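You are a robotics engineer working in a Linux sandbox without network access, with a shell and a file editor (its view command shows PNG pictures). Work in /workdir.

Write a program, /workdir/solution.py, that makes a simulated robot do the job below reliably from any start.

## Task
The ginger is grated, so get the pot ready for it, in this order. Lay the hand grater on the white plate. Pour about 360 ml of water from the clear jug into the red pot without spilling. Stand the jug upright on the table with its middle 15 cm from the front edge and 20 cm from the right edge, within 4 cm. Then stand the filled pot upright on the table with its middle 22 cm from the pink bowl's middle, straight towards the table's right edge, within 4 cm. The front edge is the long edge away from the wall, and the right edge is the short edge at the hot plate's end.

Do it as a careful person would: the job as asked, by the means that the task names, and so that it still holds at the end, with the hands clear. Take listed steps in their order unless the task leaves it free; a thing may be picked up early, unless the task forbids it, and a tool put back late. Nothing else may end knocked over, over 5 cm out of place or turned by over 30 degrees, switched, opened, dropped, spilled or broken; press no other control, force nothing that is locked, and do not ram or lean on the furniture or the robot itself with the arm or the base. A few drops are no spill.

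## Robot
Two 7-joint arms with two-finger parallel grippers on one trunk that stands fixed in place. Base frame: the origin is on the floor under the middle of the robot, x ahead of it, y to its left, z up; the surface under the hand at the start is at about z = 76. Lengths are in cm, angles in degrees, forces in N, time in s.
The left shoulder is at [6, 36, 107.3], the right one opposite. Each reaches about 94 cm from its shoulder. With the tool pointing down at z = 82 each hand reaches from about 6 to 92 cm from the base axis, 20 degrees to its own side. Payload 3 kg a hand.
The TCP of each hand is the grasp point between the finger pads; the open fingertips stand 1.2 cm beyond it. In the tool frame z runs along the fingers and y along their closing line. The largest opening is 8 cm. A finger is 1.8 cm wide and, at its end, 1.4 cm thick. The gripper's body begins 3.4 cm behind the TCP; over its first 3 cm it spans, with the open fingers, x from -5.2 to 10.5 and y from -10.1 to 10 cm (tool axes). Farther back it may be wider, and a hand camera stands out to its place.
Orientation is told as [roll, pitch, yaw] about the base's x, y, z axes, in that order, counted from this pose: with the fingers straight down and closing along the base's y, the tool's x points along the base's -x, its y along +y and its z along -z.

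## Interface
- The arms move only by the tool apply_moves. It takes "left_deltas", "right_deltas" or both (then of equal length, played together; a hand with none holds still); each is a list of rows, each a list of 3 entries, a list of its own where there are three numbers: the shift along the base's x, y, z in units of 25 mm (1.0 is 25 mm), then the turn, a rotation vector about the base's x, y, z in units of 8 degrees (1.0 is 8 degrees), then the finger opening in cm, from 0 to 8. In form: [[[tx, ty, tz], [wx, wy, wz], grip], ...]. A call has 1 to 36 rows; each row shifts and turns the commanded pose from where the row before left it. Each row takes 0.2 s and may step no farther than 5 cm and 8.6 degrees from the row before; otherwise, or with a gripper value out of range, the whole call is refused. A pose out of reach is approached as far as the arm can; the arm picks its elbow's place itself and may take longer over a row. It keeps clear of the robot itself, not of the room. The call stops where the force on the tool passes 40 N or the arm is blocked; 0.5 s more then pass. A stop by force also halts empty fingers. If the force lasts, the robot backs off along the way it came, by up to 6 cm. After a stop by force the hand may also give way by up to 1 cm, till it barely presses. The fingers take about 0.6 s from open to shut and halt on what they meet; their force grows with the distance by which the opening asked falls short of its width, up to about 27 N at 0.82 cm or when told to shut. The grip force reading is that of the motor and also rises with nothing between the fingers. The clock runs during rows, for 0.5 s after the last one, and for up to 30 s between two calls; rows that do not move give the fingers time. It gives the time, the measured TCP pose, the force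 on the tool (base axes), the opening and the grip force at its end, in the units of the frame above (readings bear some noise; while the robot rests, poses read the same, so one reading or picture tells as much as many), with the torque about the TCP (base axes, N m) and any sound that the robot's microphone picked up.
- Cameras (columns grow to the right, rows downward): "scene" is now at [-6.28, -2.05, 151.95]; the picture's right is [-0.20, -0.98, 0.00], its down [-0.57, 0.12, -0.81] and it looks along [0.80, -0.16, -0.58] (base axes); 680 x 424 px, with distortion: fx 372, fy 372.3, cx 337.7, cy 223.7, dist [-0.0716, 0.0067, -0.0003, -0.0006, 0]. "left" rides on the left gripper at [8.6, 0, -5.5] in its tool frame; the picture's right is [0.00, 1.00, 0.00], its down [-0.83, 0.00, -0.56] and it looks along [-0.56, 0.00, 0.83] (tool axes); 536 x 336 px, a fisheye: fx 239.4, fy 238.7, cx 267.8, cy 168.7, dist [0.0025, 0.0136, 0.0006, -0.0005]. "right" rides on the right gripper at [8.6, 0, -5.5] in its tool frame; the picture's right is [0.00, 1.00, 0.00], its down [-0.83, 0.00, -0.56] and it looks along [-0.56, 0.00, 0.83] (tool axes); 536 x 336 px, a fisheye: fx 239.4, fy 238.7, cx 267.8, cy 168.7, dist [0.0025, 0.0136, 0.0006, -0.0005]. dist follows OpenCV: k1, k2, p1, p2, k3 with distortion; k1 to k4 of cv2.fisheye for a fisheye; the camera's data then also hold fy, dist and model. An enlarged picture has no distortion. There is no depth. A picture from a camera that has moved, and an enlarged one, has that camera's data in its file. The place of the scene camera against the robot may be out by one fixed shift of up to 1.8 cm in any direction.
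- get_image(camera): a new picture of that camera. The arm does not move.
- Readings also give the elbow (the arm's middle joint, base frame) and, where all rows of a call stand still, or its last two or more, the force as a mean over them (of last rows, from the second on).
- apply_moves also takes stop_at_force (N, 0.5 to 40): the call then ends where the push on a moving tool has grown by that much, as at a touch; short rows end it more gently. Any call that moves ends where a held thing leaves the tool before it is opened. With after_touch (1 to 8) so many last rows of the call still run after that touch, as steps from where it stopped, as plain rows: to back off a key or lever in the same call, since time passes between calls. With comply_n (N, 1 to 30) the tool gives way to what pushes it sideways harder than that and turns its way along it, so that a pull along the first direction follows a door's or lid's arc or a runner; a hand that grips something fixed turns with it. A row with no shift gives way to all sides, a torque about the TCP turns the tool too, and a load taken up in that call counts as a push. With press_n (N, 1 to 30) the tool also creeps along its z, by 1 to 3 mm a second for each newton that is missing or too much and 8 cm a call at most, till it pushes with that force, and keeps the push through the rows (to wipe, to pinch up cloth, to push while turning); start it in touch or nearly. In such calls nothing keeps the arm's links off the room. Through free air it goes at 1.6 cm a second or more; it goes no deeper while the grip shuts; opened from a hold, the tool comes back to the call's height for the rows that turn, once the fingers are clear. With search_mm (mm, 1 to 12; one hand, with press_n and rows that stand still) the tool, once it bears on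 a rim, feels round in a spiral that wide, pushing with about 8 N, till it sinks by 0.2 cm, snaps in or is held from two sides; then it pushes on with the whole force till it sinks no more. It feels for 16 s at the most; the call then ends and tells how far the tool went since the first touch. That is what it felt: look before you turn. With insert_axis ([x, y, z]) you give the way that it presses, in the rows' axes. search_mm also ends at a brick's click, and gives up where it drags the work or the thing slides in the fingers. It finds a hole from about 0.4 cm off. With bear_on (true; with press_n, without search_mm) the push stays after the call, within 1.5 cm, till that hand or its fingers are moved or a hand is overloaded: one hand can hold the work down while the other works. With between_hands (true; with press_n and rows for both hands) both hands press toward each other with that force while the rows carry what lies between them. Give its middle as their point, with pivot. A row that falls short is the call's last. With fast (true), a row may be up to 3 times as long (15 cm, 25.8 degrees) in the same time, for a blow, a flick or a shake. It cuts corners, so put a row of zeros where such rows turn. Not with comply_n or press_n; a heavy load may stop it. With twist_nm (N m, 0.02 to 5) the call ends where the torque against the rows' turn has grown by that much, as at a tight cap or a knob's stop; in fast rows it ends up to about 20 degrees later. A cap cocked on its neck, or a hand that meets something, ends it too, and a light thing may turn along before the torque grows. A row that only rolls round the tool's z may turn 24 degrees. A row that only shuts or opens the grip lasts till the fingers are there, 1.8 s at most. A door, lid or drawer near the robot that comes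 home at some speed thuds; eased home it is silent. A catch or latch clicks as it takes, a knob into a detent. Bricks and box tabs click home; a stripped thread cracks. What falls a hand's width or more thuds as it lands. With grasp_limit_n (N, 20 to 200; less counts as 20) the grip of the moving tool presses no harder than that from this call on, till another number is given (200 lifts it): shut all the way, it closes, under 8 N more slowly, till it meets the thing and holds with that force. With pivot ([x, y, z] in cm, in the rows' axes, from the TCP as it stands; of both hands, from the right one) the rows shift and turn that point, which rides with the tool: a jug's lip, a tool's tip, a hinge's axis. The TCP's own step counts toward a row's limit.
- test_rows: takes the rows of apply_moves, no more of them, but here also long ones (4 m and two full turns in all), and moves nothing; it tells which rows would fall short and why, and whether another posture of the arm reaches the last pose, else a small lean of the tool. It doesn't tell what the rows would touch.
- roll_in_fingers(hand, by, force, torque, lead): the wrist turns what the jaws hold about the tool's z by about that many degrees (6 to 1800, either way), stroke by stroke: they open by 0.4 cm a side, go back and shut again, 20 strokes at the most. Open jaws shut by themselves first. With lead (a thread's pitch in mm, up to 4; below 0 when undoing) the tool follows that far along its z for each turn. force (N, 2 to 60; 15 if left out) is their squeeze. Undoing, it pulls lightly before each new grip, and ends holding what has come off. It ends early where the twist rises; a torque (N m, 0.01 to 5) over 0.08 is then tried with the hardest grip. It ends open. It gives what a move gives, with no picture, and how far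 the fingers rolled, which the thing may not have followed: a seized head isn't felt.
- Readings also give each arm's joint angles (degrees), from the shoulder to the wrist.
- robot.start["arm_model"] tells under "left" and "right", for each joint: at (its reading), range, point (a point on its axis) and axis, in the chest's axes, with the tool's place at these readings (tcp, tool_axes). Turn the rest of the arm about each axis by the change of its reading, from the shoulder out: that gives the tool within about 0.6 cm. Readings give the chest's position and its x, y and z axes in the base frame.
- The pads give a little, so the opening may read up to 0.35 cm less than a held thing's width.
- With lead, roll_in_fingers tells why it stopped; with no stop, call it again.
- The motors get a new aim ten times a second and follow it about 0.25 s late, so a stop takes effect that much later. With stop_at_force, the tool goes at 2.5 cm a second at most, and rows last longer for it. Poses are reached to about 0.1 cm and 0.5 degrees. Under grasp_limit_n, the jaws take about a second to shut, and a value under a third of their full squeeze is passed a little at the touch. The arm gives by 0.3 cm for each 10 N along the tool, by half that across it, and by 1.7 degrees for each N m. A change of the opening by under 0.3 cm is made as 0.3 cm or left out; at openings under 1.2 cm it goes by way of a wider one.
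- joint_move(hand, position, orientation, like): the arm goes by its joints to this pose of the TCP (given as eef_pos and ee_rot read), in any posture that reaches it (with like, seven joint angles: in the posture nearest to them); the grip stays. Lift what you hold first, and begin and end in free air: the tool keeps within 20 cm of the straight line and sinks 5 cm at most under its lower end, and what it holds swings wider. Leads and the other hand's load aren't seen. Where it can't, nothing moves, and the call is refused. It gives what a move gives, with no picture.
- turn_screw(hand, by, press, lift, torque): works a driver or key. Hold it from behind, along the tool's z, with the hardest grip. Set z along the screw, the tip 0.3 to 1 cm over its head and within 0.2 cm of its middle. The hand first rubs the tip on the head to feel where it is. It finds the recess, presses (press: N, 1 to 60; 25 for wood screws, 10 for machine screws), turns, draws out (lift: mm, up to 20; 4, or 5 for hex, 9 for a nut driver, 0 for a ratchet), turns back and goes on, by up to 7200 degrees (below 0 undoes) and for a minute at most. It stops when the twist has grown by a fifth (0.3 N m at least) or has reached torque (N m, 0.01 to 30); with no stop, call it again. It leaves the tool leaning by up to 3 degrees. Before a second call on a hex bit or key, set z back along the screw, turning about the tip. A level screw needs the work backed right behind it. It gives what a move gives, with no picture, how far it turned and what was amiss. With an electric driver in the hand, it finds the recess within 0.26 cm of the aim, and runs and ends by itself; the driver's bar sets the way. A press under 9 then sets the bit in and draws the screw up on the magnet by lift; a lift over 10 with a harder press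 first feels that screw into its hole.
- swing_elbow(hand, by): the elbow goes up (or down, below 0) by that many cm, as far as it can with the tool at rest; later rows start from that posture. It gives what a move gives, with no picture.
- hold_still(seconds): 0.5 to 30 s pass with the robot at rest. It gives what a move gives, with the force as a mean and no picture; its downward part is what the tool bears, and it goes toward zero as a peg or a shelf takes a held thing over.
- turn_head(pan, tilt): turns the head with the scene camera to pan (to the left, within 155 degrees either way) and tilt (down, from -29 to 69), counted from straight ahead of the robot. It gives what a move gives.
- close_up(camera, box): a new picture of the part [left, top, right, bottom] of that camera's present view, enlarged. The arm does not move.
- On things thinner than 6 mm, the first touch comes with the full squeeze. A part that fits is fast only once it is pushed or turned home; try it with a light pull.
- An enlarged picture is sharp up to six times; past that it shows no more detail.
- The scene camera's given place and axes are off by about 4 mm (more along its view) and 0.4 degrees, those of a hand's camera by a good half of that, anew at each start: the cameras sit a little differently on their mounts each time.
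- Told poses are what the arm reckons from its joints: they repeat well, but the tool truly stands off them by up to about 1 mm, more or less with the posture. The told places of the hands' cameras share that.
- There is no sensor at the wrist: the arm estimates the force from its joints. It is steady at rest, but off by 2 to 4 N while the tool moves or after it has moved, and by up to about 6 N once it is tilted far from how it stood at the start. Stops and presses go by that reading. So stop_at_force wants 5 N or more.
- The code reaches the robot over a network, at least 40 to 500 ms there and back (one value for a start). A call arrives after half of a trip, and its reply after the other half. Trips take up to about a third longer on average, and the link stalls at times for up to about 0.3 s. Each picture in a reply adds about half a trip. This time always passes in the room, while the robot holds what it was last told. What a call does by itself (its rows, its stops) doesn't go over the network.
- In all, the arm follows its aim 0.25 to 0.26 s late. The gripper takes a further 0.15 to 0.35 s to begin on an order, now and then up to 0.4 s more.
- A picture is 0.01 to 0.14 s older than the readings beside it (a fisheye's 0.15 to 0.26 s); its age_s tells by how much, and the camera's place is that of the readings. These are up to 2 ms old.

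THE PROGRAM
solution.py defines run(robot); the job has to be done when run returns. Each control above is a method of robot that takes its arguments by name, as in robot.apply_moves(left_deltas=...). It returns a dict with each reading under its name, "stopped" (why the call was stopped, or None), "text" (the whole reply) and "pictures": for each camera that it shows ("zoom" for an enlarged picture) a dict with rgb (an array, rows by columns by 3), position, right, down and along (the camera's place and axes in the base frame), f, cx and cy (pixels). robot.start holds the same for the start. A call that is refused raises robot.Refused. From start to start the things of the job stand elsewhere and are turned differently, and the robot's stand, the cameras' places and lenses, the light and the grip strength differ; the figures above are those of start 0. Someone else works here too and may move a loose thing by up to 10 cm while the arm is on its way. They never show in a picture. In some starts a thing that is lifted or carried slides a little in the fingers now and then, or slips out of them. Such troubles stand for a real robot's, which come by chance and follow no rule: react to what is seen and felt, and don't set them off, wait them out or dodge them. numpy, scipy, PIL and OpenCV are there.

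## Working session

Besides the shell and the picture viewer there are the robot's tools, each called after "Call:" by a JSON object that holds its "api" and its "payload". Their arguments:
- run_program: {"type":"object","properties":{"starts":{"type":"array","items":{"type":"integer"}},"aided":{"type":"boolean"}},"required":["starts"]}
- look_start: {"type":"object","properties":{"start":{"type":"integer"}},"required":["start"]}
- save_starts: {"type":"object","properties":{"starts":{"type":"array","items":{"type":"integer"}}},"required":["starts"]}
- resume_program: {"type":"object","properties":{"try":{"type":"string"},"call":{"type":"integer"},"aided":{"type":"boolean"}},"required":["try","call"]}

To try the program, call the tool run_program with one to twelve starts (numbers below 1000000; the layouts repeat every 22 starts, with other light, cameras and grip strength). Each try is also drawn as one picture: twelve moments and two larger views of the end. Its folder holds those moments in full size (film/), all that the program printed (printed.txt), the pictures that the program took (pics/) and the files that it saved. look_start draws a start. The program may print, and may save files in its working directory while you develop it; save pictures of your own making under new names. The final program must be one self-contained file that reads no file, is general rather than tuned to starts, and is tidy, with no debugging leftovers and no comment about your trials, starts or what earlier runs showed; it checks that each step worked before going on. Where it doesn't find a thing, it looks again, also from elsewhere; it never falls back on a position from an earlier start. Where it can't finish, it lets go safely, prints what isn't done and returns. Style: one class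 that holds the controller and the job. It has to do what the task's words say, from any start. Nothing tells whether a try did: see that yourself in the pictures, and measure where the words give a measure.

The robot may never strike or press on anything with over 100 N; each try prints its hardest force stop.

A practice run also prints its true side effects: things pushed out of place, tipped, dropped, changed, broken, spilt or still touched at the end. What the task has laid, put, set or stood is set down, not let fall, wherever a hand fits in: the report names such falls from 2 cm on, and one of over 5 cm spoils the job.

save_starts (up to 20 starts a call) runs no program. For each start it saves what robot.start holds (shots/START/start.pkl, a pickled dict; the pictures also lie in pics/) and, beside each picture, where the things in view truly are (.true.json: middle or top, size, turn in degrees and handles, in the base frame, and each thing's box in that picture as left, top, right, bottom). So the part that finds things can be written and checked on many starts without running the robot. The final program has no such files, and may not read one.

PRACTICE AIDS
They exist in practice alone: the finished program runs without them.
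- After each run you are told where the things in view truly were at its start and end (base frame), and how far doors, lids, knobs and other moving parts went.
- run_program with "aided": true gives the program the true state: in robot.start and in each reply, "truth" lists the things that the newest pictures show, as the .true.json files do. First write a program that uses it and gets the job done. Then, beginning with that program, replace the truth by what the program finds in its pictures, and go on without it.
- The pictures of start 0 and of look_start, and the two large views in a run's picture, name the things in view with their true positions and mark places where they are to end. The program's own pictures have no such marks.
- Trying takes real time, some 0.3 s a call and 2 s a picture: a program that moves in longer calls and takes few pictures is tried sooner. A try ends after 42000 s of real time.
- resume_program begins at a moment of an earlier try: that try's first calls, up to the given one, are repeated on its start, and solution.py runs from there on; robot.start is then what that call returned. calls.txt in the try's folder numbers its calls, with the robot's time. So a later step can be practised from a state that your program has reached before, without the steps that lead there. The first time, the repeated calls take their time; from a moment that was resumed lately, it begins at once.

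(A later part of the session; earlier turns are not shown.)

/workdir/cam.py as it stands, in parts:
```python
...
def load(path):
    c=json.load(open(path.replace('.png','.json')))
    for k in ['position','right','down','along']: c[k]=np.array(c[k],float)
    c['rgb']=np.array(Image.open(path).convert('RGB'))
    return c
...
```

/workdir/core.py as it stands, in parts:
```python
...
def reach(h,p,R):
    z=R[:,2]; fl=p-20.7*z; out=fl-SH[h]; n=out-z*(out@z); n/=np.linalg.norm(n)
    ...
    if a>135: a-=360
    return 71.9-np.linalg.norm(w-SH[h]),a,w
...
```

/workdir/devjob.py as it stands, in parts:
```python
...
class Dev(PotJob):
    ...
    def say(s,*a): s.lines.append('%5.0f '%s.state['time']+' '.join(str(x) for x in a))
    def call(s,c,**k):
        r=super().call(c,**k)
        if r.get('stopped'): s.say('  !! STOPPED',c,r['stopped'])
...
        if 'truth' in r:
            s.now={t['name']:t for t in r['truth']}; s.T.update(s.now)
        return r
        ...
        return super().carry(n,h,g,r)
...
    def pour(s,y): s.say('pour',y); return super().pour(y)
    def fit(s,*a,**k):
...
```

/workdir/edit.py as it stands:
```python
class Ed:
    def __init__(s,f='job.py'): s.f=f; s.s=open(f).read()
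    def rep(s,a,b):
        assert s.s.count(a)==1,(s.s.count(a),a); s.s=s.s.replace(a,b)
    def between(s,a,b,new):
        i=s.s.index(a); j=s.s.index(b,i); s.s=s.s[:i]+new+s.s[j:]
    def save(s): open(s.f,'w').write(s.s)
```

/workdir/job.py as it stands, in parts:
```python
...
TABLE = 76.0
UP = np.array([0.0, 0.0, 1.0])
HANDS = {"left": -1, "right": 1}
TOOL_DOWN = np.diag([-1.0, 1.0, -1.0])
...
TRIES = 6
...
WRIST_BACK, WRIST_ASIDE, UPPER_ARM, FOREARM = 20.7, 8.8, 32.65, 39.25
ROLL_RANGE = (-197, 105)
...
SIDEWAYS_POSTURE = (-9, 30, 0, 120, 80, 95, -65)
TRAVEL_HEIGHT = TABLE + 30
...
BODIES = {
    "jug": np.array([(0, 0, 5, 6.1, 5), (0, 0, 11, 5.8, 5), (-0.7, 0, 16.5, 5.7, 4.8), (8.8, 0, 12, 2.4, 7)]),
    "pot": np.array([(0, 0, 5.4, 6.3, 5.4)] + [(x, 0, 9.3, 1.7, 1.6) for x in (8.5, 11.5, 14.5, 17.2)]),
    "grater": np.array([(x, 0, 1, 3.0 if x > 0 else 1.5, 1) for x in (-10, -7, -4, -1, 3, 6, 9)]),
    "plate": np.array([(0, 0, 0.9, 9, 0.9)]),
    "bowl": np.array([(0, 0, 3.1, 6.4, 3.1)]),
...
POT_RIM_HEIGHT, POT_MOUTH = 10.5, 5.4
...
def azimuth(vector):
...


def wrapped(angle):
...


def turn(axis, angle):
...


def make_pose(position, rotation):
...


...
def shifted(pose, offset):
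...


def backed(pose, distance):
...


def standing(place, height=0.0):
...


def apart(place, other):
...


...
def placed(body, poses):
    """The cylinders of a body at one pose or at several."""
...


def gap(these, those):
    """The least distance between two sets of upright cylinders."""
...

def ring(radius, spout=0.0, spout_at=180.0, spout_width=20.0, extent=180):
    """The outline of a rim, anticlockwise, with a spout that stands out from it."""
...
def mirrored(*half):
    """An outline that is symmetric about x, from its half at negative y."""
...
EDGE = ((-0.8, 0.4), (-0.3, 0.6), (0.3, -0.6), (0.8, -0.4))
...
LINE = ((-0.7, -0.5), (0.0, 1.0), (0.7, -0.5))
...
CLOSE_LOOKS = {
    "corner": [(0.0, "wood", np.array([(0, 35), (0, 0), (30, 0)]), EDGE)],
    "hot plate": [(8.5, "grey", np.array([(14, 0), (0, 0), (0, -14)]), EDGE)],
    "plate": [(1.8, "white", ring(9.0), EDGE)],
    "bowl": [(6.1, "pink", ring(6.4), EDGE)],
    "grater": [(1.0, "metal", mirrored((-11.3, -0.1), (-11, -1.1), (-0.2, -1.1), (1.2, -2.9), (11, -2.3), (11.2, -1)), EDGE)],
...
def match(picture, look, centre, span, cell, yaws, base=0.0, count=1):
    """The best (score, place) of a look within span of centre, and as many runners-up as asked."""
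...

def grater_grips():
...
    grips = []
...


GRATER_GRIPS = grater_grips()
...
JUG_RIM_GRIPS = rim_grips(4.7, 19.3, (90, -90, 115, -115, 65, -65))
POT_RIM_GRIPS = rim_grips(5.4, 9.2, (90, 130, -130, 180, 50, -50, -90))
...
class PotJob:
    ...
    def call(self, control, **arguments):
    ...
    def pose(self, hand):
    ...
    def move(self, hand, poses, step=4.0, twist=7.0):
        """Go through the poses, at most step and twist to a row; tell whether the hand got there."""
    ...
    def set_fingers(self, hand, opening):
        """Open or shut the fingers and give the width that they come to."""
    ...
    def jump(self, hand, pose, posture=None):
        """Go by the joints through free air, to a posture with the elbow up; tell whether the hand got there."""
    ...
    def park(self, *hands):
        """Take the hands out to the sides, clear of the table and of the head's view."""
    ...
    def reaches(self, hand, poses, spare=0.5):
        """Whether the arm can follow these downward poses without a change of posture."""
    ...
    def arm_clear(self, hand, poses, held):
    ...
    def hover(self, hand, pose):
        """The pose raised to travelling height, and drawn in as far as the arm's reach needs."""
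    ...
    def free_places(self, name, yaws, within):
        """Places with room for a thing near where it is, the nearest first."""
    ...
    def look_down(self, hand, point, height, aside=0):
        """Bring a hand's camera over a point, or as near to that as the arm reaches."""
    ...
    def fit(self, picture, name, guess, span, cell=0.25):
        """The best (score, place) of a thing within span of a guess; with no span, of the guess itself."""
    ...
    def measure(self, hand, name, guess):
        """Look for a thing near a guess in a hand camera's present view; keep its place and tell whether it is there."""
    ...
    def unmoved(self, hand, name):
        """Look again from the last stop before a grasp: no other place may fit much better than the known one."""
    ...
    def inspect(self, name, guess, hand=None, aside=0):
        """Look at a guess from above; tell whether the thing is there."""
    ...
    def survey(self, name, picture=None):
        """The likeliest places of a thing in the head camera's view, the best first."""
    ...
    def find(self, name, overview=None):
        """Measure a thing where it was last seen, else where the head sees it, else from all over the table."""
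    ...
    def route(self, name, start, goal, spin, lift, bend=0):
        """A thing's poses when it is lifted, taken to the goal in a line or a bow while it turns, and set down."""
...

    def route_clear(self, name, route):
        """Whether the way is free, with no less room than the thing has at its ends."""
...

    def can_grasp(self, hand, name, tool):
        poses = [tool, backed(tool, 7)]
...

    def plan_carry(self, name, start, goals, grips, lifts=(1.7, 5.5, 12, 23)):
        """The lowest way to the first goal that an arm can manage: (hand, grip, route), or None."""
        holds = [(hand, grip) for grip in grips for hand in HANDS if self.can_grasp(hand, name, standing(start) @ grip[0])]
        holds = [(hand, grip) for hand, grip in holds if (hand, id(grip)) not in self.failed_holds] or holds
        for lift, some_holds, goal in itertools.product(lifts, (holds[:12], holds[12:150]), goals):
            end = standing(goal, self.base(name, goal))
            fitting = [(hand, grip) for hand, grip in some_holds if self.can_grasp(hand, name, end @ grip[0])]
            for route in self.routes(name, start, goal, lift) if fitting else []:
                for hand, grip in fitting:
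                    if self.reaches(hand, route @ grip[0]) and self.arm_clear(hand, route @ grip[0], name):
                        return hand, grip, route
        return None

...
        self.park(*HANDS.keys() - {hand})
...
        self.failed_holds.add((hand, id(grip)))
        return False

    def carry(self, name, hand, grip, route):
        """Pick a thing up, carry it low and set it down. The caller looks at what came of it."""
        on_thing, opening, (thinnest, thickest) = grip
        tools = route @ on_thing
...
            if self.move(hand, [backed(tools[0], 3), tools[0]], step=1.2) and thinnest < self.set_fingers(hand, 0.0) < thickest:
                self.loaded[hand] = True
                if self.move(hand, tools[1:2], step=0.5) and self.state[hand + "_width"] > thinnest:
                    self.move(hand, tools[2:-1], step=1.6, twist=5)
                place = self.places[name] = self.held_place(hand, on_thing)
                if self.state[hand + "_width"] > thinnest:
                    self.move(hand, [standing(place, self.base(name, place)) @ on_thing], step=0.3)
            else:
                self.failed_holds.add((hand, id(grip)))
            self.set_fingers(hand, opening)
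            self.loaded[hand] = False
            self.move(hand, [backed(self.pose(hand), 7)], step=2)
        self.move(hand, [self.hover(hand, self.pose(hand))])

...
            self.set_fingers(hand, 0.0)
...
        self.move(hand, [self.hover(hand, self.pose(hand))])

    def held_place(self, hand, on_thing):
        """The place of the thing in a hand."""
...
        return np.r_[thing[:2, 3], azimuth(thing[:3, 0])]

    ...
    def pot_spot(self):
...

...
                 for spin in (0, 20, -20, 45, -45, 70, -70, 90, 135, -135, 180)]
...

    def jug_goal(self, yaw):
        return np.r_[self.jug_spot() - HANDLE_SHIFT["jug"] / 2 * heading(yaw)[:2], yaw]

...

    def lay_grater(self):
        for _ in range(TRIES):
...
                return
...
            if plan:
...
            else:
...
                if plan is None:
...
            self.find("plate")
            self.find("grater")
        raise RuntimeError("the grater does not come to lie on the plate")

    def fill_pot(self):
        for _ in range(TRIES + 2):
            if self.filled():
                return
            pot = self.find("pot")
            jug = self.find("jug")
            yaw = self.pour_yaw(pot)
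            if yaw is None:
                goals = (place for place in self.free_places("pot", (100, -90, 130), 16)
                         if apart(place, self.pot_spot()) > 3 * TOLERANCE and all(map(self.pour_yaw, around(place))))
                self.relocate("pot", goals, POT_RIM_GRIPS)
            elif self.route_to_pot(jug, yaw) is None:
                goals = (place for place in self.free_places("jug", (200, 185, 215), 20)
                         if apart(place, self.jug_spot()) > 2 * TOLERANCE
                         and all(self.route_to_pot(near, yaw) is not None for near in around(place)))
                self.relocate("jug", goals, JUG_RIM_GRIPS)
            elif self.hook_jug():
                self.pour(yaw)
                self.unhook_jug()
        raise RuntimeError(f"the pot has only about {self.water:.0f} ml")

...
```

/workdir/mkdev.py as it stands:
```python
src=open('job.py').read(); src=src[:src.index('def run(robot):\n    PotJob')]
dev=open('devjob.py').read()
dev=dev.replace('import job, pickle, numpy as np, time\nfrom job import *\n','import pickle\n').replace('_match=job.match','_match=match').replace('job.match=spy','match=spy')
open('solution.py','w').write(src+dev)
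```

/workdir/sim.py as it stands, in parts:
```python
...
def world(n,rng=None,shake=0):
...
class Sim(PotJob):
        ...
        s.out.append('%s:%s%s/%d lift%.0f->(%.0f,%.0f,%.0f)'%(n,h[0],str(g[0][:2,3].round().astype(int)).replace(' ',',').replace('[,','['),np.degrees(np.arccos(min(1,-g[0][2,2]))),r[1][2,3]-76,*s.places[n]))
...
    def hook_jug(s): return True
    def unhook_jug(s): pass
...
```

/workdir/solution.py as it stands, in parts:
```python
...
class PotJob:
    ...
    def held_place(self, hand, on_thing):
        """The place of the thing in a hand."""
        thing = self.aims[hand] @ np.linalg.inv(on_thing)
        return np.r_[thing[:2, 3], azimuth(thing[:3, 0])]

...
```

View /workdir/runs/028_start127/film.png

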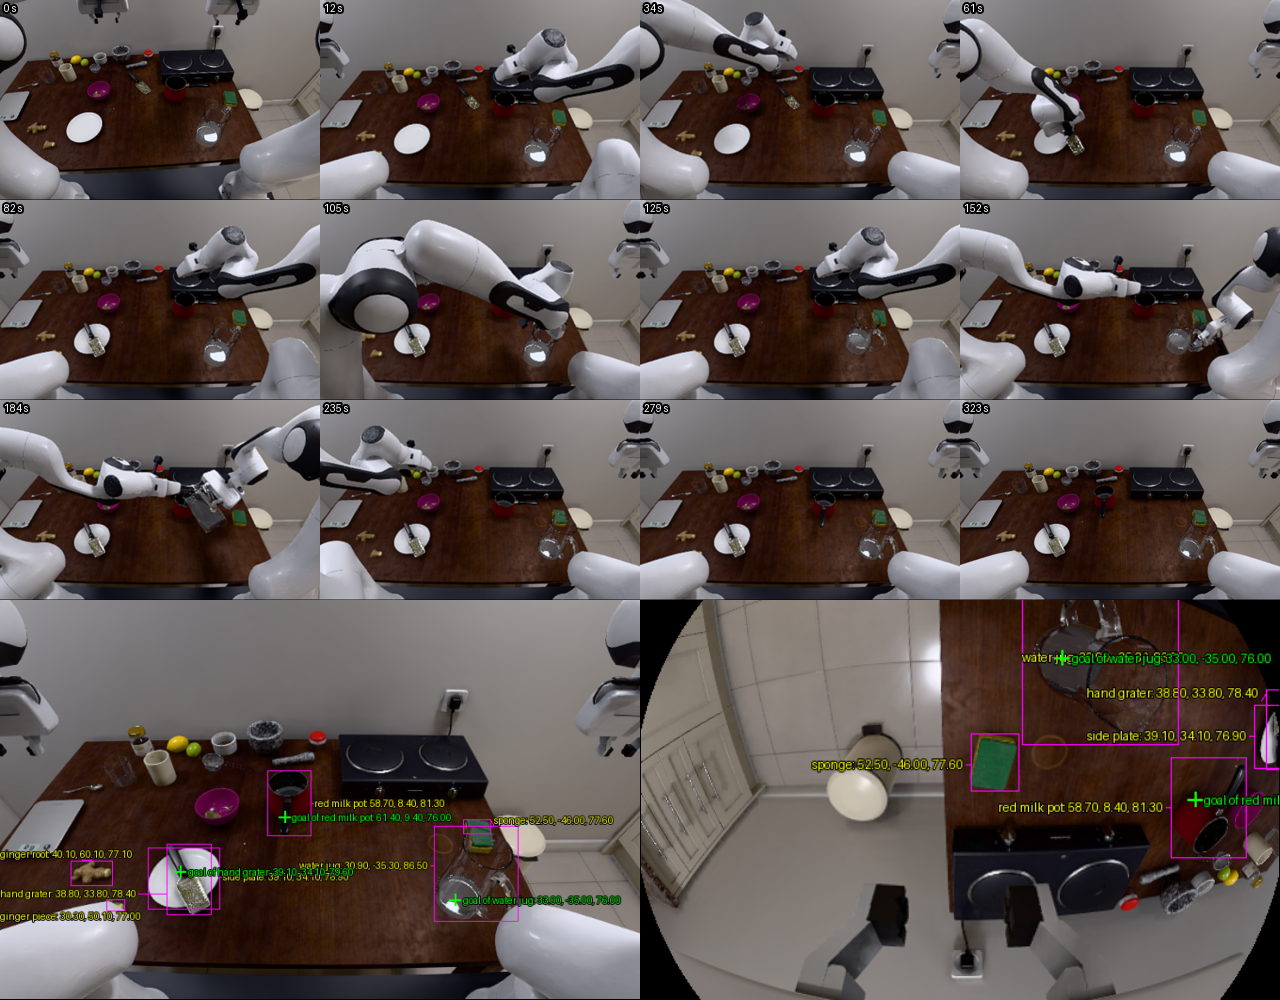

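```bash
cd /workdir && python - <<'EOF'
from edit import Ed
e=Ed()
e.between('''def grater_grips():''','''JUG_RIM_GRIPS =''','''def grater_grips():
    """Pinches across the grater's handle, the plainest first. A tool that leans or is set askew reaches farther."""
    choices = itertools.product((-1.8, -4, -6.5, -9), (0, -12, 12, -24, 24, -36, 36), (0, -5, 5), (0, -18, 18), (0, 180))
    grips = []
    for along, lean, tip, skew, flip in sorted(choices, key=lambda choice: np.abs(choice) @ (1, 1 / 6, 1, 1 / 3, 0)):
        rotation = turn("z", skew) @ turn("x", tip) @ turn("y", lean) @ turn("z", flip) @ TOOL_DOWN
        height = 1.45 + 0.1 * bool(lean) + 0.2 * bool(tip)
        grips.append((make_pose([along, 0, height], rotation), 5.4 if skew else 4.4, (1.5, 3.5)))
    return grips


GRATER_GRIPS = grater_grips()
# The blade is too thin to pinch, but shut fingertips on it can slide the grater into reach.
GRATER_PRESSES = [(make_pose([along, 0, 2.6], turn("z", side) @ turn("y", lean) @ TOOL_DOWN), 8.0, None)
                  for along in (6, 8.5) for lean in (0, 20, -20, 35, -35, -50) for side in range(0, 360, 30)]
''')
e.between('''    def route_clear(self, name, route):''','''    def plan_carry(''','''    def route_clear(self, name, route):
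        """Whether the way is free, with no less room than the thing has at its ends."""
        room = min(1.5, gap(placed(BODIES[name], route[[0, -1]]), self.obstacles(name, "plate")))
        return gap(placed(BODIES[name], route[1:-1]), self.obstacles(name)) > room - 0.2

    def can_grasp(self, hand, name, tool):
        poses = [tool, backed(tool, 7)]
        return (HANDS[hand] * azimuth(tool[:3, 3] - self.shoulders[hand]) < MOST_ACROSS and self.reaches(hand, poses)
                and self.arm_clear(hand, poses + [self.hover(hand, poses[1])], name))

''')
e.rep('''ROLL_RANGE = (-197, 105)
''','''ROLL_RANGE = (-197, 105)
MOST_ACROSS = 66
''')
e.between('''    def carry(self, name, hand, grip, route):''','''    def held_place(''','''    def approach(self, name, hand, grip, tool):
        """Bring the open hand near a pose on a thing; tell whether it got there and the thing is still in its place."""
        ready = backed(tool, 7)
        self.park(*HANDS.keys() - {hand})
        self.openings[hand] = grip[1]
        if self.jump(hand, self.hover(hand, ready)) and self.move(hand, [ready], step=3):
            return self.unmoved(hand, name)
        self.failed_holds.add((hand, id(grip)))
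        return False

    def carry(self, name, hand, grip, route):
        """Pick a thing up, carry it low and set it down. The caller looks at what came of it."""
        on_thing, opening, (thinnest, thickest) = grip
        tools = route @ on_thing
        if self.approach(name, hand, grip, tools[0]):
            if self.move(hand, [backed(tools[0], 3), tools[0]], step=1.2) and thinnest < self.set_fingers(hand, 0.0) < thickest:
                self.loaded[hand] = True
                if self.move(hand, tools[1:2], step=0.5) and self.state[hand + "_width"] > thinnest:
                    self.move(hand, tools[2:-1], step=1.6, twist=5)
                place = self.places[name] = self.held_place(hand, on_thing)
                if self.state[hand + "_width"] > thinnest:
                    self.move(hand, [standing(place, self.base(name, place)) @ on_thing], step=0.3)
            else:
                self.failed_holds.add((hand, id(grip)))
            self.set_fingers(hand, opening)
            self.loaded[hand] = False
            self.move(hand, [backed(self.pose(hand), 7)], step=2)
        self.move(hand, [self.hover(hand, self.pose(hand))])

    def slide(self, name, hand, press, route):
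        """Slide a flat thing along the table under the shut fingertips. The caller looks at what came of it."""
        tools = route @ press[0]
        if self.approach(name, hand, press, tools[0]):
            self.set_fingers(hand, 0.0)
            if self.move(hand, [backed(tools[0], 3), tools[0]], step=1.2):
                rows = self.rows(hand, [tools[0]] * 8 + list(tools[2:]), 1.0, 5)[:36]
                self.call("apply_moves", **{hand + "_deltas": rows}, press_n=10, insert_axis=[0, 0, -1])
                self.places[name] = self.held_place(hand, press[0])
            self.openings[hand] = 0.0
            self.move(hand, [shifted(self.pose(hand), 2 * UP), shifted(backed(self.pose(hand), 7), 2 * UP)], step=2)
        self.openings[hand] = press[1]
        self.move(hand, [self.hover(hand, self.pose(hand))])

''')
e.rep('''            self.openings[hand] = 0.0
            self.move(hand, [shifted(self.pose(hand), 2 * UP)''','''            self.move(hand, [shifted(self.pose(hand), 2 * UP)''')
e.rep('''        thing = self.aims[hand] @ np.linalg.inv(on_thing)''','''        thing = (self.aims[hand] if self.loaded[hand] else self.pose(hand)) @ np.linalg.inv(on_thing)''')
e.between('''    def lay_grater(self):''','''    def fill_pot(self):''','''    def lay_grater(self):
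        for _ in range(TRIES):
            grater = self.places["grater"]
            if apart(grater, self.places["plate"]) < 2.5:
                return
            goals = self.grater_goals()
            plan = self.plan_carry("grater", grater, goals, GRATER_GRIPS)
            if plan:
                self.carry("grater", *plan)
            else:
                stages = (place for place in self.free_places("grater", grater[2] + np.array([0, 25, -25]), 20)
                          if apart(place, grater) > 7 and self.plan_carry("grater", place, goals, GRATER_GRIPS[:12]))
                plan = self.plan_carry("grater", grater, list(itertools.islice(stages, 20)), GRATER_PRESSES, lifts=(0,))
                if plan is None:
                    raise RuntimeError("no arm reaches the grater")
                self.slide("grater", *plan)
            self.find("plate")
            self.find("grater")
        raise RuntimeError("the grater does not come to lie on the plate")

''')
e.rep('''    def jug_goal(self, yaw):''','''    def grater_goals(self):
        """Places on the plate; first those that keep the grater's ends away from the other things and the pot's spot."""
        obstacles = np.r_[self.obstacles("grater", "plate"), placed(BODIES["pot"][:1], standing(np.r_[self.pot_spot(), 0]))]
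        goals = [np.r_[self.places["plate"][:2], self.places["grater"][2] + spin]
                 for spin in (0, 20, -20, 45, -45, 70, -70, 90, 135, -135, 180)]
        return sorted(goals, key=lambda goal: -min(gap(placed(BODIES["grater"], standing(goal)), obstacles), 4))

    def jug_goal(self, yaw):''')
e.save()
s=Ed('sim.py')
s.rep('''    def hook_jug(s)''','''    def slide(s,n,h,g,r): s.out.append('SLIDE'); s.carry(n,h,g,r)
    def hook_jug(s)''')
s.save()
d=Ed('devjob.py')
d.rep('''    def pour(s,y)''','''    def slide(s,n,h,g,r):
        s.say('slide',n,h,'press',g[0][:3,3].round(1),g[0][:3,2].round(2),'to',r[-1][:2,3].round(1),round(azimuth(r[-1][:3,0])))
        return super().slide(n,h,g,r)
    def pour(s,y)''')
d.rep('''        if 'truth' in r:''','''        if 'press_n' in k: s.say('  pressed',r['left_eef_pos'],r['left_ft_force'],r['right_eef_pos'],r['right_ft_force'])
        if 'truth' in r:''')
d.save()
EOF
python sim.py | cut -c1-150 | grep -n "SLIDE\|FAIL\|NOROUTE\|^1[07] \|^[29] "; grep -h -A7 "carry jug" runs/028*/log.txt | grep "carry jug\|see jug" | cut -c1-130
cat > ev6.py <<'EOF'
import pickle,glob,numpy as np,job
from job import *
from sim import *
R=[]
for d in sorted(glob.glob('runs/02[468]*/rec.pkl')):
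    for x in pickle.load(open(d,'rb')):
        if x['name']!='pot': continue
        t=x['true']
        if t is None:
            t=x['place'].copy()
            if '119' in d: t[2]=262
        if x['pic']['position'][2]>105: R.append((d,x['pic'],t))
print(len(R))
base=CLOSE_LOOKS['pot']
root=(9.5,'grey',np.array([(6.2,-1.1),(10,-1.2)]),EDGE)
def seg(a,b,w): return mirrored((a,-w),(b,-w))
V={'old':base,
 'metal6.2':base[:2]+[(9.5,'metal',mirrored((6.2,-1.1),(18,-1.3),(18.7,-0.4)),EDGE)],
 '+root':base+[(9.5,'grey',mirrored((6.3,-1.0),(9.5,-1.15)),EDGE)],
 '+root2':base+[(9.5,'grey',np.array([(6.3,0),(10,0)]),((-2.0,-.5),(-0.5,.5),(0.5,.5),(2.0,-.5)))],
 '+spout':base+[(POT_RIM_HEIGHT,'bright line',ring(5.55,.45,-90,11,extent=15),LINE)],
 '+both':base+[(POT_RIM_HEIGHT,'bright line',ring(5.55,.45,-90,11,extent=15),LINE),(9.5,'grey',np.array([(6.3,0),(10,0)]),((-2.0,-.5),(-0.5,.5),(0.5,.5),(2.0,-.5)))],
}
for k,look in V.items():
    out=[]
    for d,pic,t in R:
        good,p=match(pic,look,t,0.9,0.15,t[2]+np.arange(-10,11,2.))[0]
        bad=match(pic,look,t,0.9,0.15,t[2]+np.arange(28,333,4.))[0][0]
        out.append((good,good-bad,abs(wrapped(p[2]-t[2])),apart(p,t)))
    o=np.array(out); print(k,'score min %.2f med %.2f'%(o[:,0].min(),np.median(o[:,0])),'margin',np.sort(o[:,1])[:6].round(2),'yaw err',np.sort(o[:,2])[-3:].round(0),'pos',o[:,3].max().round(1))
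EOF
python ev6.py
```

```text
2:1 1s FAIL no arm reaches the grater pour200 lift3,3 pot:r[0,5]/0 lift2->(74,-6,170) pot:l[9,0]/25 lift2->(90,3,180)
3:2 2s grater:l[-2,,0]/23 lift4->(30,23,187) jug:r[0,5]/0 lift2->(40,-9,215) pour210 lift3,3 pot:l[9,0]/25 lift2->(70,23,180)
10:9 2s SLIDE grater:l[6,0]/20 lift0->(76,5,61) grater:l[-2,,0]/0 lift4->(58,10,61) jug:l[0,5]/0 lift2->(54,-14,200) pour190 lift3,3 pot:r[0,5]/0 lift2->
11:10 1s grater:l[-4,,0]/23 lift4->(59,23,285) pour200 lift3,3 pot:l[-3,-4]/0 lift2->(72,1,170) pot:l[9,0]/25 lift2->(78,24,180)
13:12 1s SLIDE grater:l[6,0]/20 lift0->(83,21,154) grater:l[-2,,0]/12 lift4->(60,18,154) jug:r[0,5]/0 lift2->(58,-20,200) pour200 lift3,3 pot:r[0,5]/0 li
16:15 1s SLIDE grater:l[6,0]/20 lift0->(80,11,132) grater:l[-2,,0]/12 lift4->(58,16,132) pour190 lift3,3 pot:r[-3,,4]/0 lift2->(77,-14,170) pot:l[9,0]/25
18:17 1s grater:l[-2,,0]/12 lift4->(39,34,214) jug:l[0,5]/0 lift2->(34,-26,215) pour210 lift3,3 pot:l[0,5]/0 lift2->(59,-15,170) pot:l[9,0]/25 lift2->(64
  136 carry jug right grip [ 0.   4.7 19.3] [-0. -0. -1.] to [39.5 -8.6] -145 lift 1.7
  182   see jug 0.44 [ 40.1  -9.7 217.5] err None left  
  190   see jug 0.43 [ 40.1  -9.7 217.5] err None left  
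  195   see jug 0.38 [ 40.1  -9.7 217.5] err None left  
  120 carry jug left grip [ 0.   4.7 19.3] [-0. -0. -1.] to [45.2 -3.9] -160 lift 1.7
  155   see jug 0.39 [ 45.8  -5.4 198.5] err None left  
  161   see jug 0.39 [ 45.8  -5.4 198.5] err None left  
  165   see jug 0.33 [ 45.9  -5.5 199.5] err None left  
   91 carry jug left grip [ 0.   4.7 19.3] [-0. -0. -1.] to [ 33.7 -26.4] -145 lift 1.7
  134   see jug 0.43 [ 36.  -28.9 216. ] err None left  
106
old score min 0.41 med 0.63 margin [-0.    0.03  0.03  0.03  0.04  0.04] yaw err [2. 2. 6.] pos 0.4
metal6.2 score min 0.44 med 0.63 margin [0.03 0.06 0.06 0.07 0.07 0.08] yaw err [2. 2. 6.] pos 0.4
+root score min 0.38 med 0.60 margin [0.01 0.13 0.15 0.15 0.15 0.15] yaw err [2. 2. 8.] pos 0.4
+root2 score min 0.38 med 0.67 margin [-0.03  0.13  0.16  0.16  0.2   0.21] yaw err [2. 2. 8.] pos 0.5
+spout score min 0.46 med 0.61 margin [-0.08 -0.03 -0.02 -0.01 -0.    0.  ] yaw err [2. 2. 2.] pos 0.4
+both score min 0.43 med 0.65 margin [-0.02  0.11  0.12  0.13  0.14  0.14] yaw err [2. 2. 2.] pos 0.4
```

```bash
cd /workdir && cat > dg3.py <<'EOF'
from sim import *
s=Sim(world(1)); g=s.places['grater']; print({k:v.round(0).tolist() for k,v in s.places.items()})
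goals=s.grater_goals(); ob=s.obstacles('grater')
print('presses',sum(s.can_grasp(h,'grater',standing(g)@p[0]) for p in GRATER_PRESSES for h in HANDS))
for dyaw in (0,25,-25,50,-50):
    print('dyaw',dyaw)
    for dx in (12,8,4,0,-4,-8,-12):
        row=''
        for dy in range(20,-21,-4):
            p=g+[dx,dy,dyaw]; free=gap(placed(BODIES['grater'],standing(p)),ob)>2
            row+=' .' if not free else ' '+('P' if s.plan_carry('grater',p,goals,GRATER_GRIPS[:12]) else 'g' if s.plan_carry('grater',p,goals,GRATER_GRIPS[:60]) else 'x')
        print('%3d'%dx,row)
EOF
python dg3.py; cat >> ev6.py <<'EOF'
look=V['+root']
for d,pic,t in R:
    good,p=match(pic,look,t,0.9,0.15,t[2]+np.arange(-10,11,2.))[0]
    bad,q=match(pic,look,t,0.9,0.15,t[2]+np.arange(28,333,4.))[0]
    if good-bad<0.1 or good<0.45: print(d,t.round(),q.round(),round(good,2),round(bad,2),np.round(pic['position'])); cv2.imwrite('v.png',pic['rgb'][...,::-1]) if good-bad<.1 else 0
EOF
sed -i 's/^for k,look in V.items():/for k,look in []:/' ev6.py; python ev6.py
```

```text
{'corner': [38.0, -55.0, 0.0], 'hot plate': [89.0, -8.0, 0.0], 'bowl': [87.0, 24.0, 0.0], 'plate': [56.0, 34.0, 0.0], 'jug': [59.0, 13.0, 171.0], 'pot': [74.0, -6.0, 291.0], 'grater': [75.0, 21.0, 88.0]}
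presses 4
dyaw 0
 12  . . . . . . . . . . .
  8  . . . . . . . . . . .
  4  P . . . . . . . . . .
  0  P P P x x x x . . . .
 -4  P P P P x x x x . . .
 -8  . . . . . . . . . . .
-12  . . . . . . . . . . .
dyaw 25
 12  . . . . . . . . . . .
  8  . . . . . . . . . x .
  4  . . . . . . . x x . .
  0  P . . P x x x x . . .
 -4  P P . . . . . . . . .
 -8  . . . . . . . . . . .
-12  . . . . . . . . . . .
dyaw -25
 12  . . . . . . . . . . .
  8  P g . . . . . . . . .
  4  P g x . . . . . . . .
  0  P P x x x . . . . . .
 -4  . . P g . . . x x . .
 -8  . . . . . . . . . . x
-12  . . . . . . . . . . .
dyaw 50
 12  P . . . . . . . x x .
  8  P . . . . . . x x x .
  4  P . . . . . x x x x .
  0  P . . . . . x . . . .
 -4  P . . . . . . . . . .
 -8  . . . . . . . . . . .
-12  . . . . . . . . . . .
dyaw -50
 12  g x . . . . . . x . .
  8  g x . . . . . . . . .
  4  P x x . . . . . . . .
  0  . . g x . . . . . . .
 -4  . . . P . . . . x x .
 -8  . . . . . . . . . x .
-12  . . . . . . . . . . P
106
runs/026_start10/rec.pkl [  78.   24. -180.] [ 78.  24. 152.] 0.38 0.37 [ 84.  37. 116.]
runs/028_start115/rec.pkl [ 72.  -5. 178.] [ 72.  -5. 458.] 0.43 0.28 [ 73.  -6. 116.]
runs/028_start115/rec.pkl [ 72.  -5. 176.] [ 72.  -5. 364.] 0.44 0.29 [ 72.  -5. 116.]
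```

View /workdir/v.png

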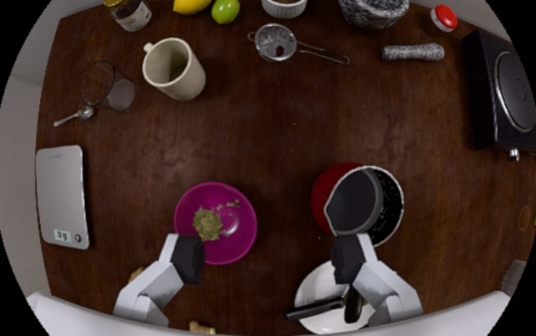

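```bash
cd /workdir && python - <<'EOF'
from edit import Ed
e=Ed()
e.rep('''            (9.5, "metal", mirrored((7.5, -1.2), (18, -1.3), (18.7, -0.4)), EDGE)],''','''            (9.5, "grey", mirrored((6.3, -1.0), (9.5, -1.15)), EDGE),
            (9.5, "metal", mirrored((6.3, -1.1), (18, -1.3), (18.7, -0.4)), EDGE)],''')
e.rep('"pot": 0.38,','"pot": 0.33,')
e.rep('''        (front, right), back, left = self.places["corner"][:2], self.places["hot plate"][0], self.places["bowl"][1]
        return front + 10 < place[0] < back - 10 and right + 24 < place[1] < left - 10''','''        front, right = self.places["corner"][:2]
        back, left = self.places["hot plate"][0] - 10, max(self.places["bowl"][1] - 10, self.places["plate"][1] + 2)
        return front + 10 < place[0] < back and right + 24 < place[1] < left''')
e.rep('for along in (6, 8.5) for lean in (0, 20, -20, 35, -35, -50) for side in range(0, 360, 30)]','for along in (6, 8.5, 3.5) for lean in (0, 20, -20, 35, -35, -50) for side in range(0, 360, 20)]')
e.between('''    def inspect(self, name, guess''','''    def survey(''','''    def inspect(self, name, guess, hand=None, aside=0):
        """Look at a guess from above, and once more if the thing is well off it; tell whether the thing is there."""
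        hand = hand or ("right" if name == "corner" or name == "pot" and guess[1] < 0 else "left")
        self.park(*HANDS.keys() - {hand})
        for _ in range(2):
            point = np.r_[guess[:2], TABLE] + {"corner": (6, 8, 0), "hot plate": (0, 0, 8), "jug": (0, 0, 10)}.get(name, 0)
            if not (self.look_down(hand, point, 48 if name == "corner" else 40, aside) and self.measure(hand, name, guess)):
                return False
            if apart(self.places[name], guess) < 6:
                break
            guess = self.places[name]
        return True

''')
e.save()
EOF
python sim.py | cut -c1-150 | grep "SLIDE\|FAIL\|NOROUTE"; cat > sim3.py <<'EOF'
from sim import *
rng=np.random.default_rng(1)
for n in (1,9,12,15,2,10,16):
    out=[]
    for i in range(8):
        s=Sim(world(n,rng)); t=time.time()
        try: s.lay_grater(); out.append('S' if 'SLIDE' in s.out else 'g')
        except RuntimeError: out.append('FAIL')
        out[-1]+='%.0f'%(time.time()-t)
    print(n,out)
EOF
python sim3.py; python ev5.py 2>&1 | tail -3 | tr '|' '\n' | grep pot; python mkdev.py; cp job.py job_029.py
```

```text
1 1s SLIDE grater:l[6,0]/35 lift0->(71,29,88) grater:l[-2,,0]/23 lift4->(56,34,133) pour200 lift3,3 pot:r[0,5]/0 lift2->(74,-6,170) pot:l[9,0]/25 lift
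9 1s SLIDE grater:l[6,0]/20 lift0->(76,5,61) grater:l[-2,,0]/0 lift4->(58,10,61) jug:l[0,5]/0 lift2->(54,-14,200) pour190 lift3,3 pot:r[0,5]/0 lift2->
12 1s SLIDE grater:l[6,0]/20 lift0->(83,21,154) grater:l[-2,,0]/12 lift4->(60,18,154) jug:r[0,5]/0 lift2->(58,-20,200) pour200 lift3,3 pot:r[0,5]/0 li
15 1s SLIDE grater:l[6,0]/20 lift0->(80,11,132) grater:l[-2,,0]/12 lift4->(58,16,132) pour190 lift3,3 pot:r[-3,,4]/0 lift2->(77,-14,170) pot:l[9,0]/25
1 ['S1', 'S1', 'S1', 'S1', 'S1', 'S1', 'S1', 'S1']
9 ['g0', 'S1', 'g0', 'S1', 'g0', 'S1', 'g0', 'g0']
12 ['S1', 'S1', 'S0', 'S1', 'S1', 'S1', 'S1', 'S1']
15 ['S1', 'S1', 'S1', 'S1', 'S1', 'S1', 'S1', 'S1']
2 ['g0', 'g0', 'g0', 'g0', 'g0', 'g0', 'g0', 'g0']
10 ['g0', 'g0', 'g0', 'g0', 'g0', 'g0', 'g0', 'g0']
16 ['g0', 'g0', 'g0', 'g0', 'g0', 'g0', 'g0', 'g0']
 0 pot 0.42 true 0.99 moved3 0.59 
 0 pot 0.60 true 1.00 moved3 0.59 
 1 pot 0.56 true 1.00 moved3 0.56 
 10 pot 0.46 true 1.00 moved3 0.54 
 10 pot 0.45 true 1.00 moved3 0.51 
 10 pot 0.34 true 1.00 moved3 0.51 
 10 pot 0.42 true 1.00 moved3 0.44 
 11 pot 0.33 true 0.96 moved3 0.64 
 11 pot 0.36 true 1.00 moved3 0.62 
 16 pot 0.50 true 1.00 moved3 0.56 
 16 pot 0.54 true 1.00 moved3 0.59 
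 4 pot 0.57 true 1.00 moved3 0.47 
 4 pot 0.50 true 1.00 moved3 0.71 
 5 pot 0.45 true 0.85 moved3 0.45 
 5 pot 0.43 true 0.76 moved3 0.42 
 7 pot 0.60 true 1.01 moved3 0.44 
 7 pot 0.59 true 1.00 moved3 0.56 
```

```bash
cd /workdir && python - <<'EOF'
from edit import Ed
e=Ed()
e.between('''    def unmoved(self, hand, name):''','''    def inspect(''','''    def unmoved(self, hand, name):
        """Look again from the last stop before a grasp: no other place may fit much better than the known one.

        If the thing was doubted before and has since been seen from above in the same place, that look counts.
        """
        self.call("hold_still", seconds=0.5)
        picture, place = self.picture(hand), self.places[name]
        doubted = self.doubted.pop(name, None)
        if self.fit(picture, name, place, 0)[0] > max(0.15, 0.78 * self.fit(picture, name, place, 11)[0]):
            return True
        self.doubted[name] = place
        return doubted is not None and apart(doubted, place) < 0.7 and abs(wrapped(doubted[2] - place[2])) < 5

''')
e.rep('''        self.failed_holds = set()
''','''        self.doubted = {}
        self.failed_holds = set()
''')
e.save()
EOF
python mkdev.py; python -c "import solution"; cp job.py job_029.py
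```

```text
(no output)
```

Call:
{"api": "run_program", "payload": {"starts": [133,141,144,147,135,138]}}

```text
start 133: the program ran to its end; ended at 341 s after 168 calls; force stops 0; side effects: none; picture: runs/029_start133/film.png
truly, at the start (base frame, cm): hand grater middle [74.6, 20.9, 76.9], turned 88.0 degrees; side plate middle [55.9, 33.5, 76.9], turned -164.0 degrees; water jug middle [56.8, 13.3, 86.5], turned 171.0 degrees; red milk pot middle [76.3, -12.3, 81.3], turned -69.0 degrees; dark wooden table top [80.5, 20.0, 76.0], turned -90.0 degrees
truly, at the end (base frame, cm): hand grater middle [55.7, 33.5, 78.4], turned 68.0 degrees; side plate middle [55.9, 33.5, 76.9], turned -164.0 degrees; water jug middle [51.5, -35.1, 86.5], turned -162.0 degrees; red milk pot middle [84.2, 3.0, 81.3], turned -179.0 degrees; dark wooden table top [80.5, 20.0, 76.0], turned -90.0 degrees; ginger piece middle [50.3, 50.1, 77.0], turned -90.0 degrees
truly, parts that move: left hot plate heat dial turns from 210 (shut) to 0 (open) degrees: 210 at the start, 210 to 210 on the way, 210 at the end; kitchen scale tare button slides from 0 (shut) to 2 (open) mm: -0 at the start, -0 to -0 on the way, -0 at the end; right hot plate heat dial turns from 210 (shut) to 0 (open) degrees: 210 at the start, 210 to 210 on the way, 210 at the end; dial turns from 0 (shut) to 355 (open) degrees: 0 at the start, 0 to 0 on the way, 0 at the end
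Done: about 370 ml poured.
   37   see jug 0.21 [ 94.8  64.3 104. ] err None left LOW

start 141: the program ran to its end; ended at 421 s after 187 calls; force stops 0; side effects: none; picture: runs/029_start141/film.png
truly, at the start (base frame, cm): hand grater middle [83.5, 5.0, 76.9], turned 61.0 degrees; side plate middle [58.3, 9.9, 76.9], turned 158.0 degrees; water jug middle [54.2, -16.0, 86.5], turned -81.0 degrees; red milk pot middle [76.6, -21.3, 81.3], turned -98.0 degrees; dark wooden table top [85.5, 25.0, 76.0], turned -90.0 degrees
truly, at the end (base frame, cm): hand grater middle [58.8, 9.2, 78.4], turned 42.0 degrees; side plate middle [58.3, 9.9, 76.9], turned 158.0 degrees; water jug middle [56.6, -30.5, 86.5], turned -162.0 degrees; red milk pot middle [84.5, 8.5, 81.3], turned -180.0 degrees; dark wooden table top [85.5, 25.0, 76.0], turned -90.0 degrees; ginger piece middle [55.3, 55.1, 77.0], turned -90.0 degrees
truly, parts that move: left hot plate heat dial turns from 210 (shut) to 0 (open) degrees: 210 at the start, 210 to 210 on the way, 210 at the end; right hot plate heat dial turns from 210 (shut) to 0 (open) degrees: 210 at the start, 210 to 210 on the way, 210 at the end; dial turns from 0 (shut) to 355 (open) degrees: 0 at the start, 0 to 0 on the way, 0 at the end
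Done: about 351 ml poured.

start 144: the program ran to its end; ended at 386 s after 187 calls; force stops 0; side effects: none; picture: runs/029_start144/film.png
truly, at the start (base frame, cm): hand grater middle [91.0, 24.7, 76.9], turned 154.0 degrees; side plate middle [59.9, 18.3, 76.9], turned -72.0 degrees; water jug middle [58.6, -22.1, 86.5], turned -85.0 degrees; red milk pot middle [75.0, -4.5, 81.3], turned -2.0 degrees; dark wooden table top [90.5, 20.0, 76.0], turned -90.0 degrees
truly, at the end (base frame, cm): hand grater middle [60.0, 18.3, 78.4], turned 153.0 degrees; side plate middle [59.9, 18.3, 76.9], turned -72.0 degrees; water jug middle [61.8, -34.9, 86.5], turned -161.0 degrees; red milk pot middle [87.1, 19.3, 81.3], turned 180.0 degrees; dark wooden table top [90.5, 20.0, 76.0], turned -90.0 degrees
truly, parts that move: left hot plate heat dial turns from 210 (shut) to 0 (open) degrees: 210 at the start, 210 to 210 on the way, 210 at the end; right hot plate heat dial turns from 210 (shut) to 0 (open) degrees: 210 at the start, 210 to 210 on the way, 210 at the end
Done: about 356 ml poured.
   39   see jug 0.28 [111.7  52.6  81.5] err None left LOW 
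   43   see jug 0.17 [ 86.5  27.8 328. ] err None left LOW 
  337   !! jump refused right [ 38.  -52.  118.3] [ 0.  0. -1.]
  342   !! move short right [16.1 27.6 -6.9] [-71.5, 98.8, 119.9, 131.8, -77.4, 92.9, -208.7]

start 147: the program ran to its end; ended at 354 s after 174 calls; force stops 0; side effects: none; picture: runs/029_start147/film.png
truly, at the start (base frame, cm): hand grater middle [92.3, 10.9, 76.9], turned 132.0 degrees; side plate middle [57.6, 16.2, 76.9], turned 140.0 degrees; water jug middle [53.0, -20.8, 86.5], turned -176.0 degrees; red milk pot middle [80.2, -19.7, 81.3], turned -64.0 degrees; dark wooden table top [85.5, 20.0, 76.0], turned -90.0 degrees; pink plastic bowl middle [82.0, 34.8, 79.0], turned -90.0 degrees
truly, at the end (base frame, cm): hand grater middle [57.9, 16.1, 78.4], turned 132.0 degrees; side plate middle [57.6, 16.2, 76.9], turned 140.0 degrees; water jug middle [57.0, -35.5, 86.5], turned -162.0 degrees; red milk pot middle [78.7, 13.5, 81.3], turned -180.0 degrees; dark wooden table top [85.5, 20.0, 76.0], turned -90.0 degrees; ginger piece middle [55.3, 50.1, 77.0], turned -90.0 degrees
truly, parts that move: left hot plate heat dial turns from 210 (shut) to 0 (open) degrees: 210 at the start, 210 to 210 on the way, 210 at the end; right hot plate heat dial turns from 210 (shut) to 0 (open) degrees: 210 at the start, 210 to 210 on the way, 210 at the end; dial turns from 0 (shut) to 355 (open) degrees: 0 at the start, 0 to 0 on the way, 0 at the end
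Done: about 342 ml poured.
  313   !! move short left [-0.1 -0.1  1.3] [3.3, 42.1, 14.9, 97.8, -46.0, 20.6, -127.1]
  317   !! move short left [-0.1 -0.  -1.5] [1.1, 32.4, 17.8, 106.3, -43.9, 22.8, -127.3]

start 135: the program ran to its end; ended at 312 s after 174 calls; force stops 0; side effects: none; picture: runs/029_start135/film.png
truly, at the start (base frame, cm): hand grater middle [70.8, 36.5, 76.9], turned 104.0 degrees; side plate middle [49.6, 33.0, 76.9], turned 40.0 degrees; water jug middle [50.0, 0.9, 86.5], turned 71.0 degrees; red milk pot middle [73.1, -2.6, 81.3], turned -76.0 degrees; dark wooden table top [80.5, 20.0, 76.0], turned -90.0 degrees; ginger piece middle [50.3, 50.1, 77.0], turned -90.0 degrees
truly, at the end (base frame, cm): hand grater middle [49.4, 32.0, 78.5], turned 104.0 degrees; side plate middle [49.6, 33.0, 76.9], turned 40.0 degrees; water jug middle [51.6, -35.5, 86.5], turned -161.0 degrees; red milk pot middle [84.8, 4.5, 81.3], turned 180.0 degrees; dark wooden table top [80.5, 20.0, 76.0], turned -90.0 degrees; ginger piece middle [50.3, 50.1, 77.0], turned -90.0 degrees
truly, parts that move: left hot plate heat dial turns from 210 (shut) to 0 (open) degrees: 210 at the start, 210 to 210 on the way, 210 at the end; kitchen scale tare button slides from 0 (shut) to 2 (open) mm: -0 at the start, -0 to -0 on the way, -0 at the end; right hot plate heat dial turns from 210 (shut) to 0 (open) degrees: 210 at the start, 210 to 210 on the way, 210 at the end; dial turns from 0 (shut) to 355 (open) degrees: 0 at the start, 0 to 0 on the way, 0 at the end
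Done: about 375 ml poured.
  241   unmoved pot False [0.15, 0.26] true shift None !!

start 138: the program ran to its end; ended at 308 s after 165 calls; force stops 0; side effects: none; picture: runs/029_start138/film.png
truly, at the start (base frame, cm): hand grater middle [78.9, 22.4, 76.9], turned -20.0 degrees; side plate middle [46.6, 33.6, 76.9], turned 17.0 degrees; water jug middle [46.5, -7.7, 86.5], turned 96.0 degrees; red milk pot middle [71.3, -1.5, 81.3], turned -62.0 degrees; dark wooden table top [80.5, 25.0, 76.0], turned -90.0 degrees; pink plastic bowl middle [74.8, 41.5, 79.0], turned -90.0 degrees; ginger piece middle [50.3, 55.1, 77.0], turned -90.0 degrees
truly, at the end (base frame, cm): hand grater middle [46.5, 33.6, 78.4], turned -21.0 degrees; side plate middle [46.6, 33.6, 76.9], turned 17.0 degrees; water jug middle [51.7, -30.2, 86.5], turned -163.0 degrees; red milk pot middle [71.7, 20.3, 81.3], turned -179.0 degrees; dark wooden table top [80.5, 25.0, 76.0], turned -90.0 degrees; ginger piece middle [50.3, 55.1, 77.0], turned -90.0 degrees
truly, parts that move: left hot plate heat dial turns from 210 (shut) to 0 (open) degrees: 210 at the start, 210 to 210 on the way, 210 at the end; dial turns from 0 (shut) to 355 (open) degrees: 0 at the start, 0 to 0 on the way, 0 at the end; right hot plate heat dial turns from 210 (shut) to 0 (open) degrees: 210 at the start, 210 to 210 on the way, 210 at the end
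Done: about 364 ml poured.
```

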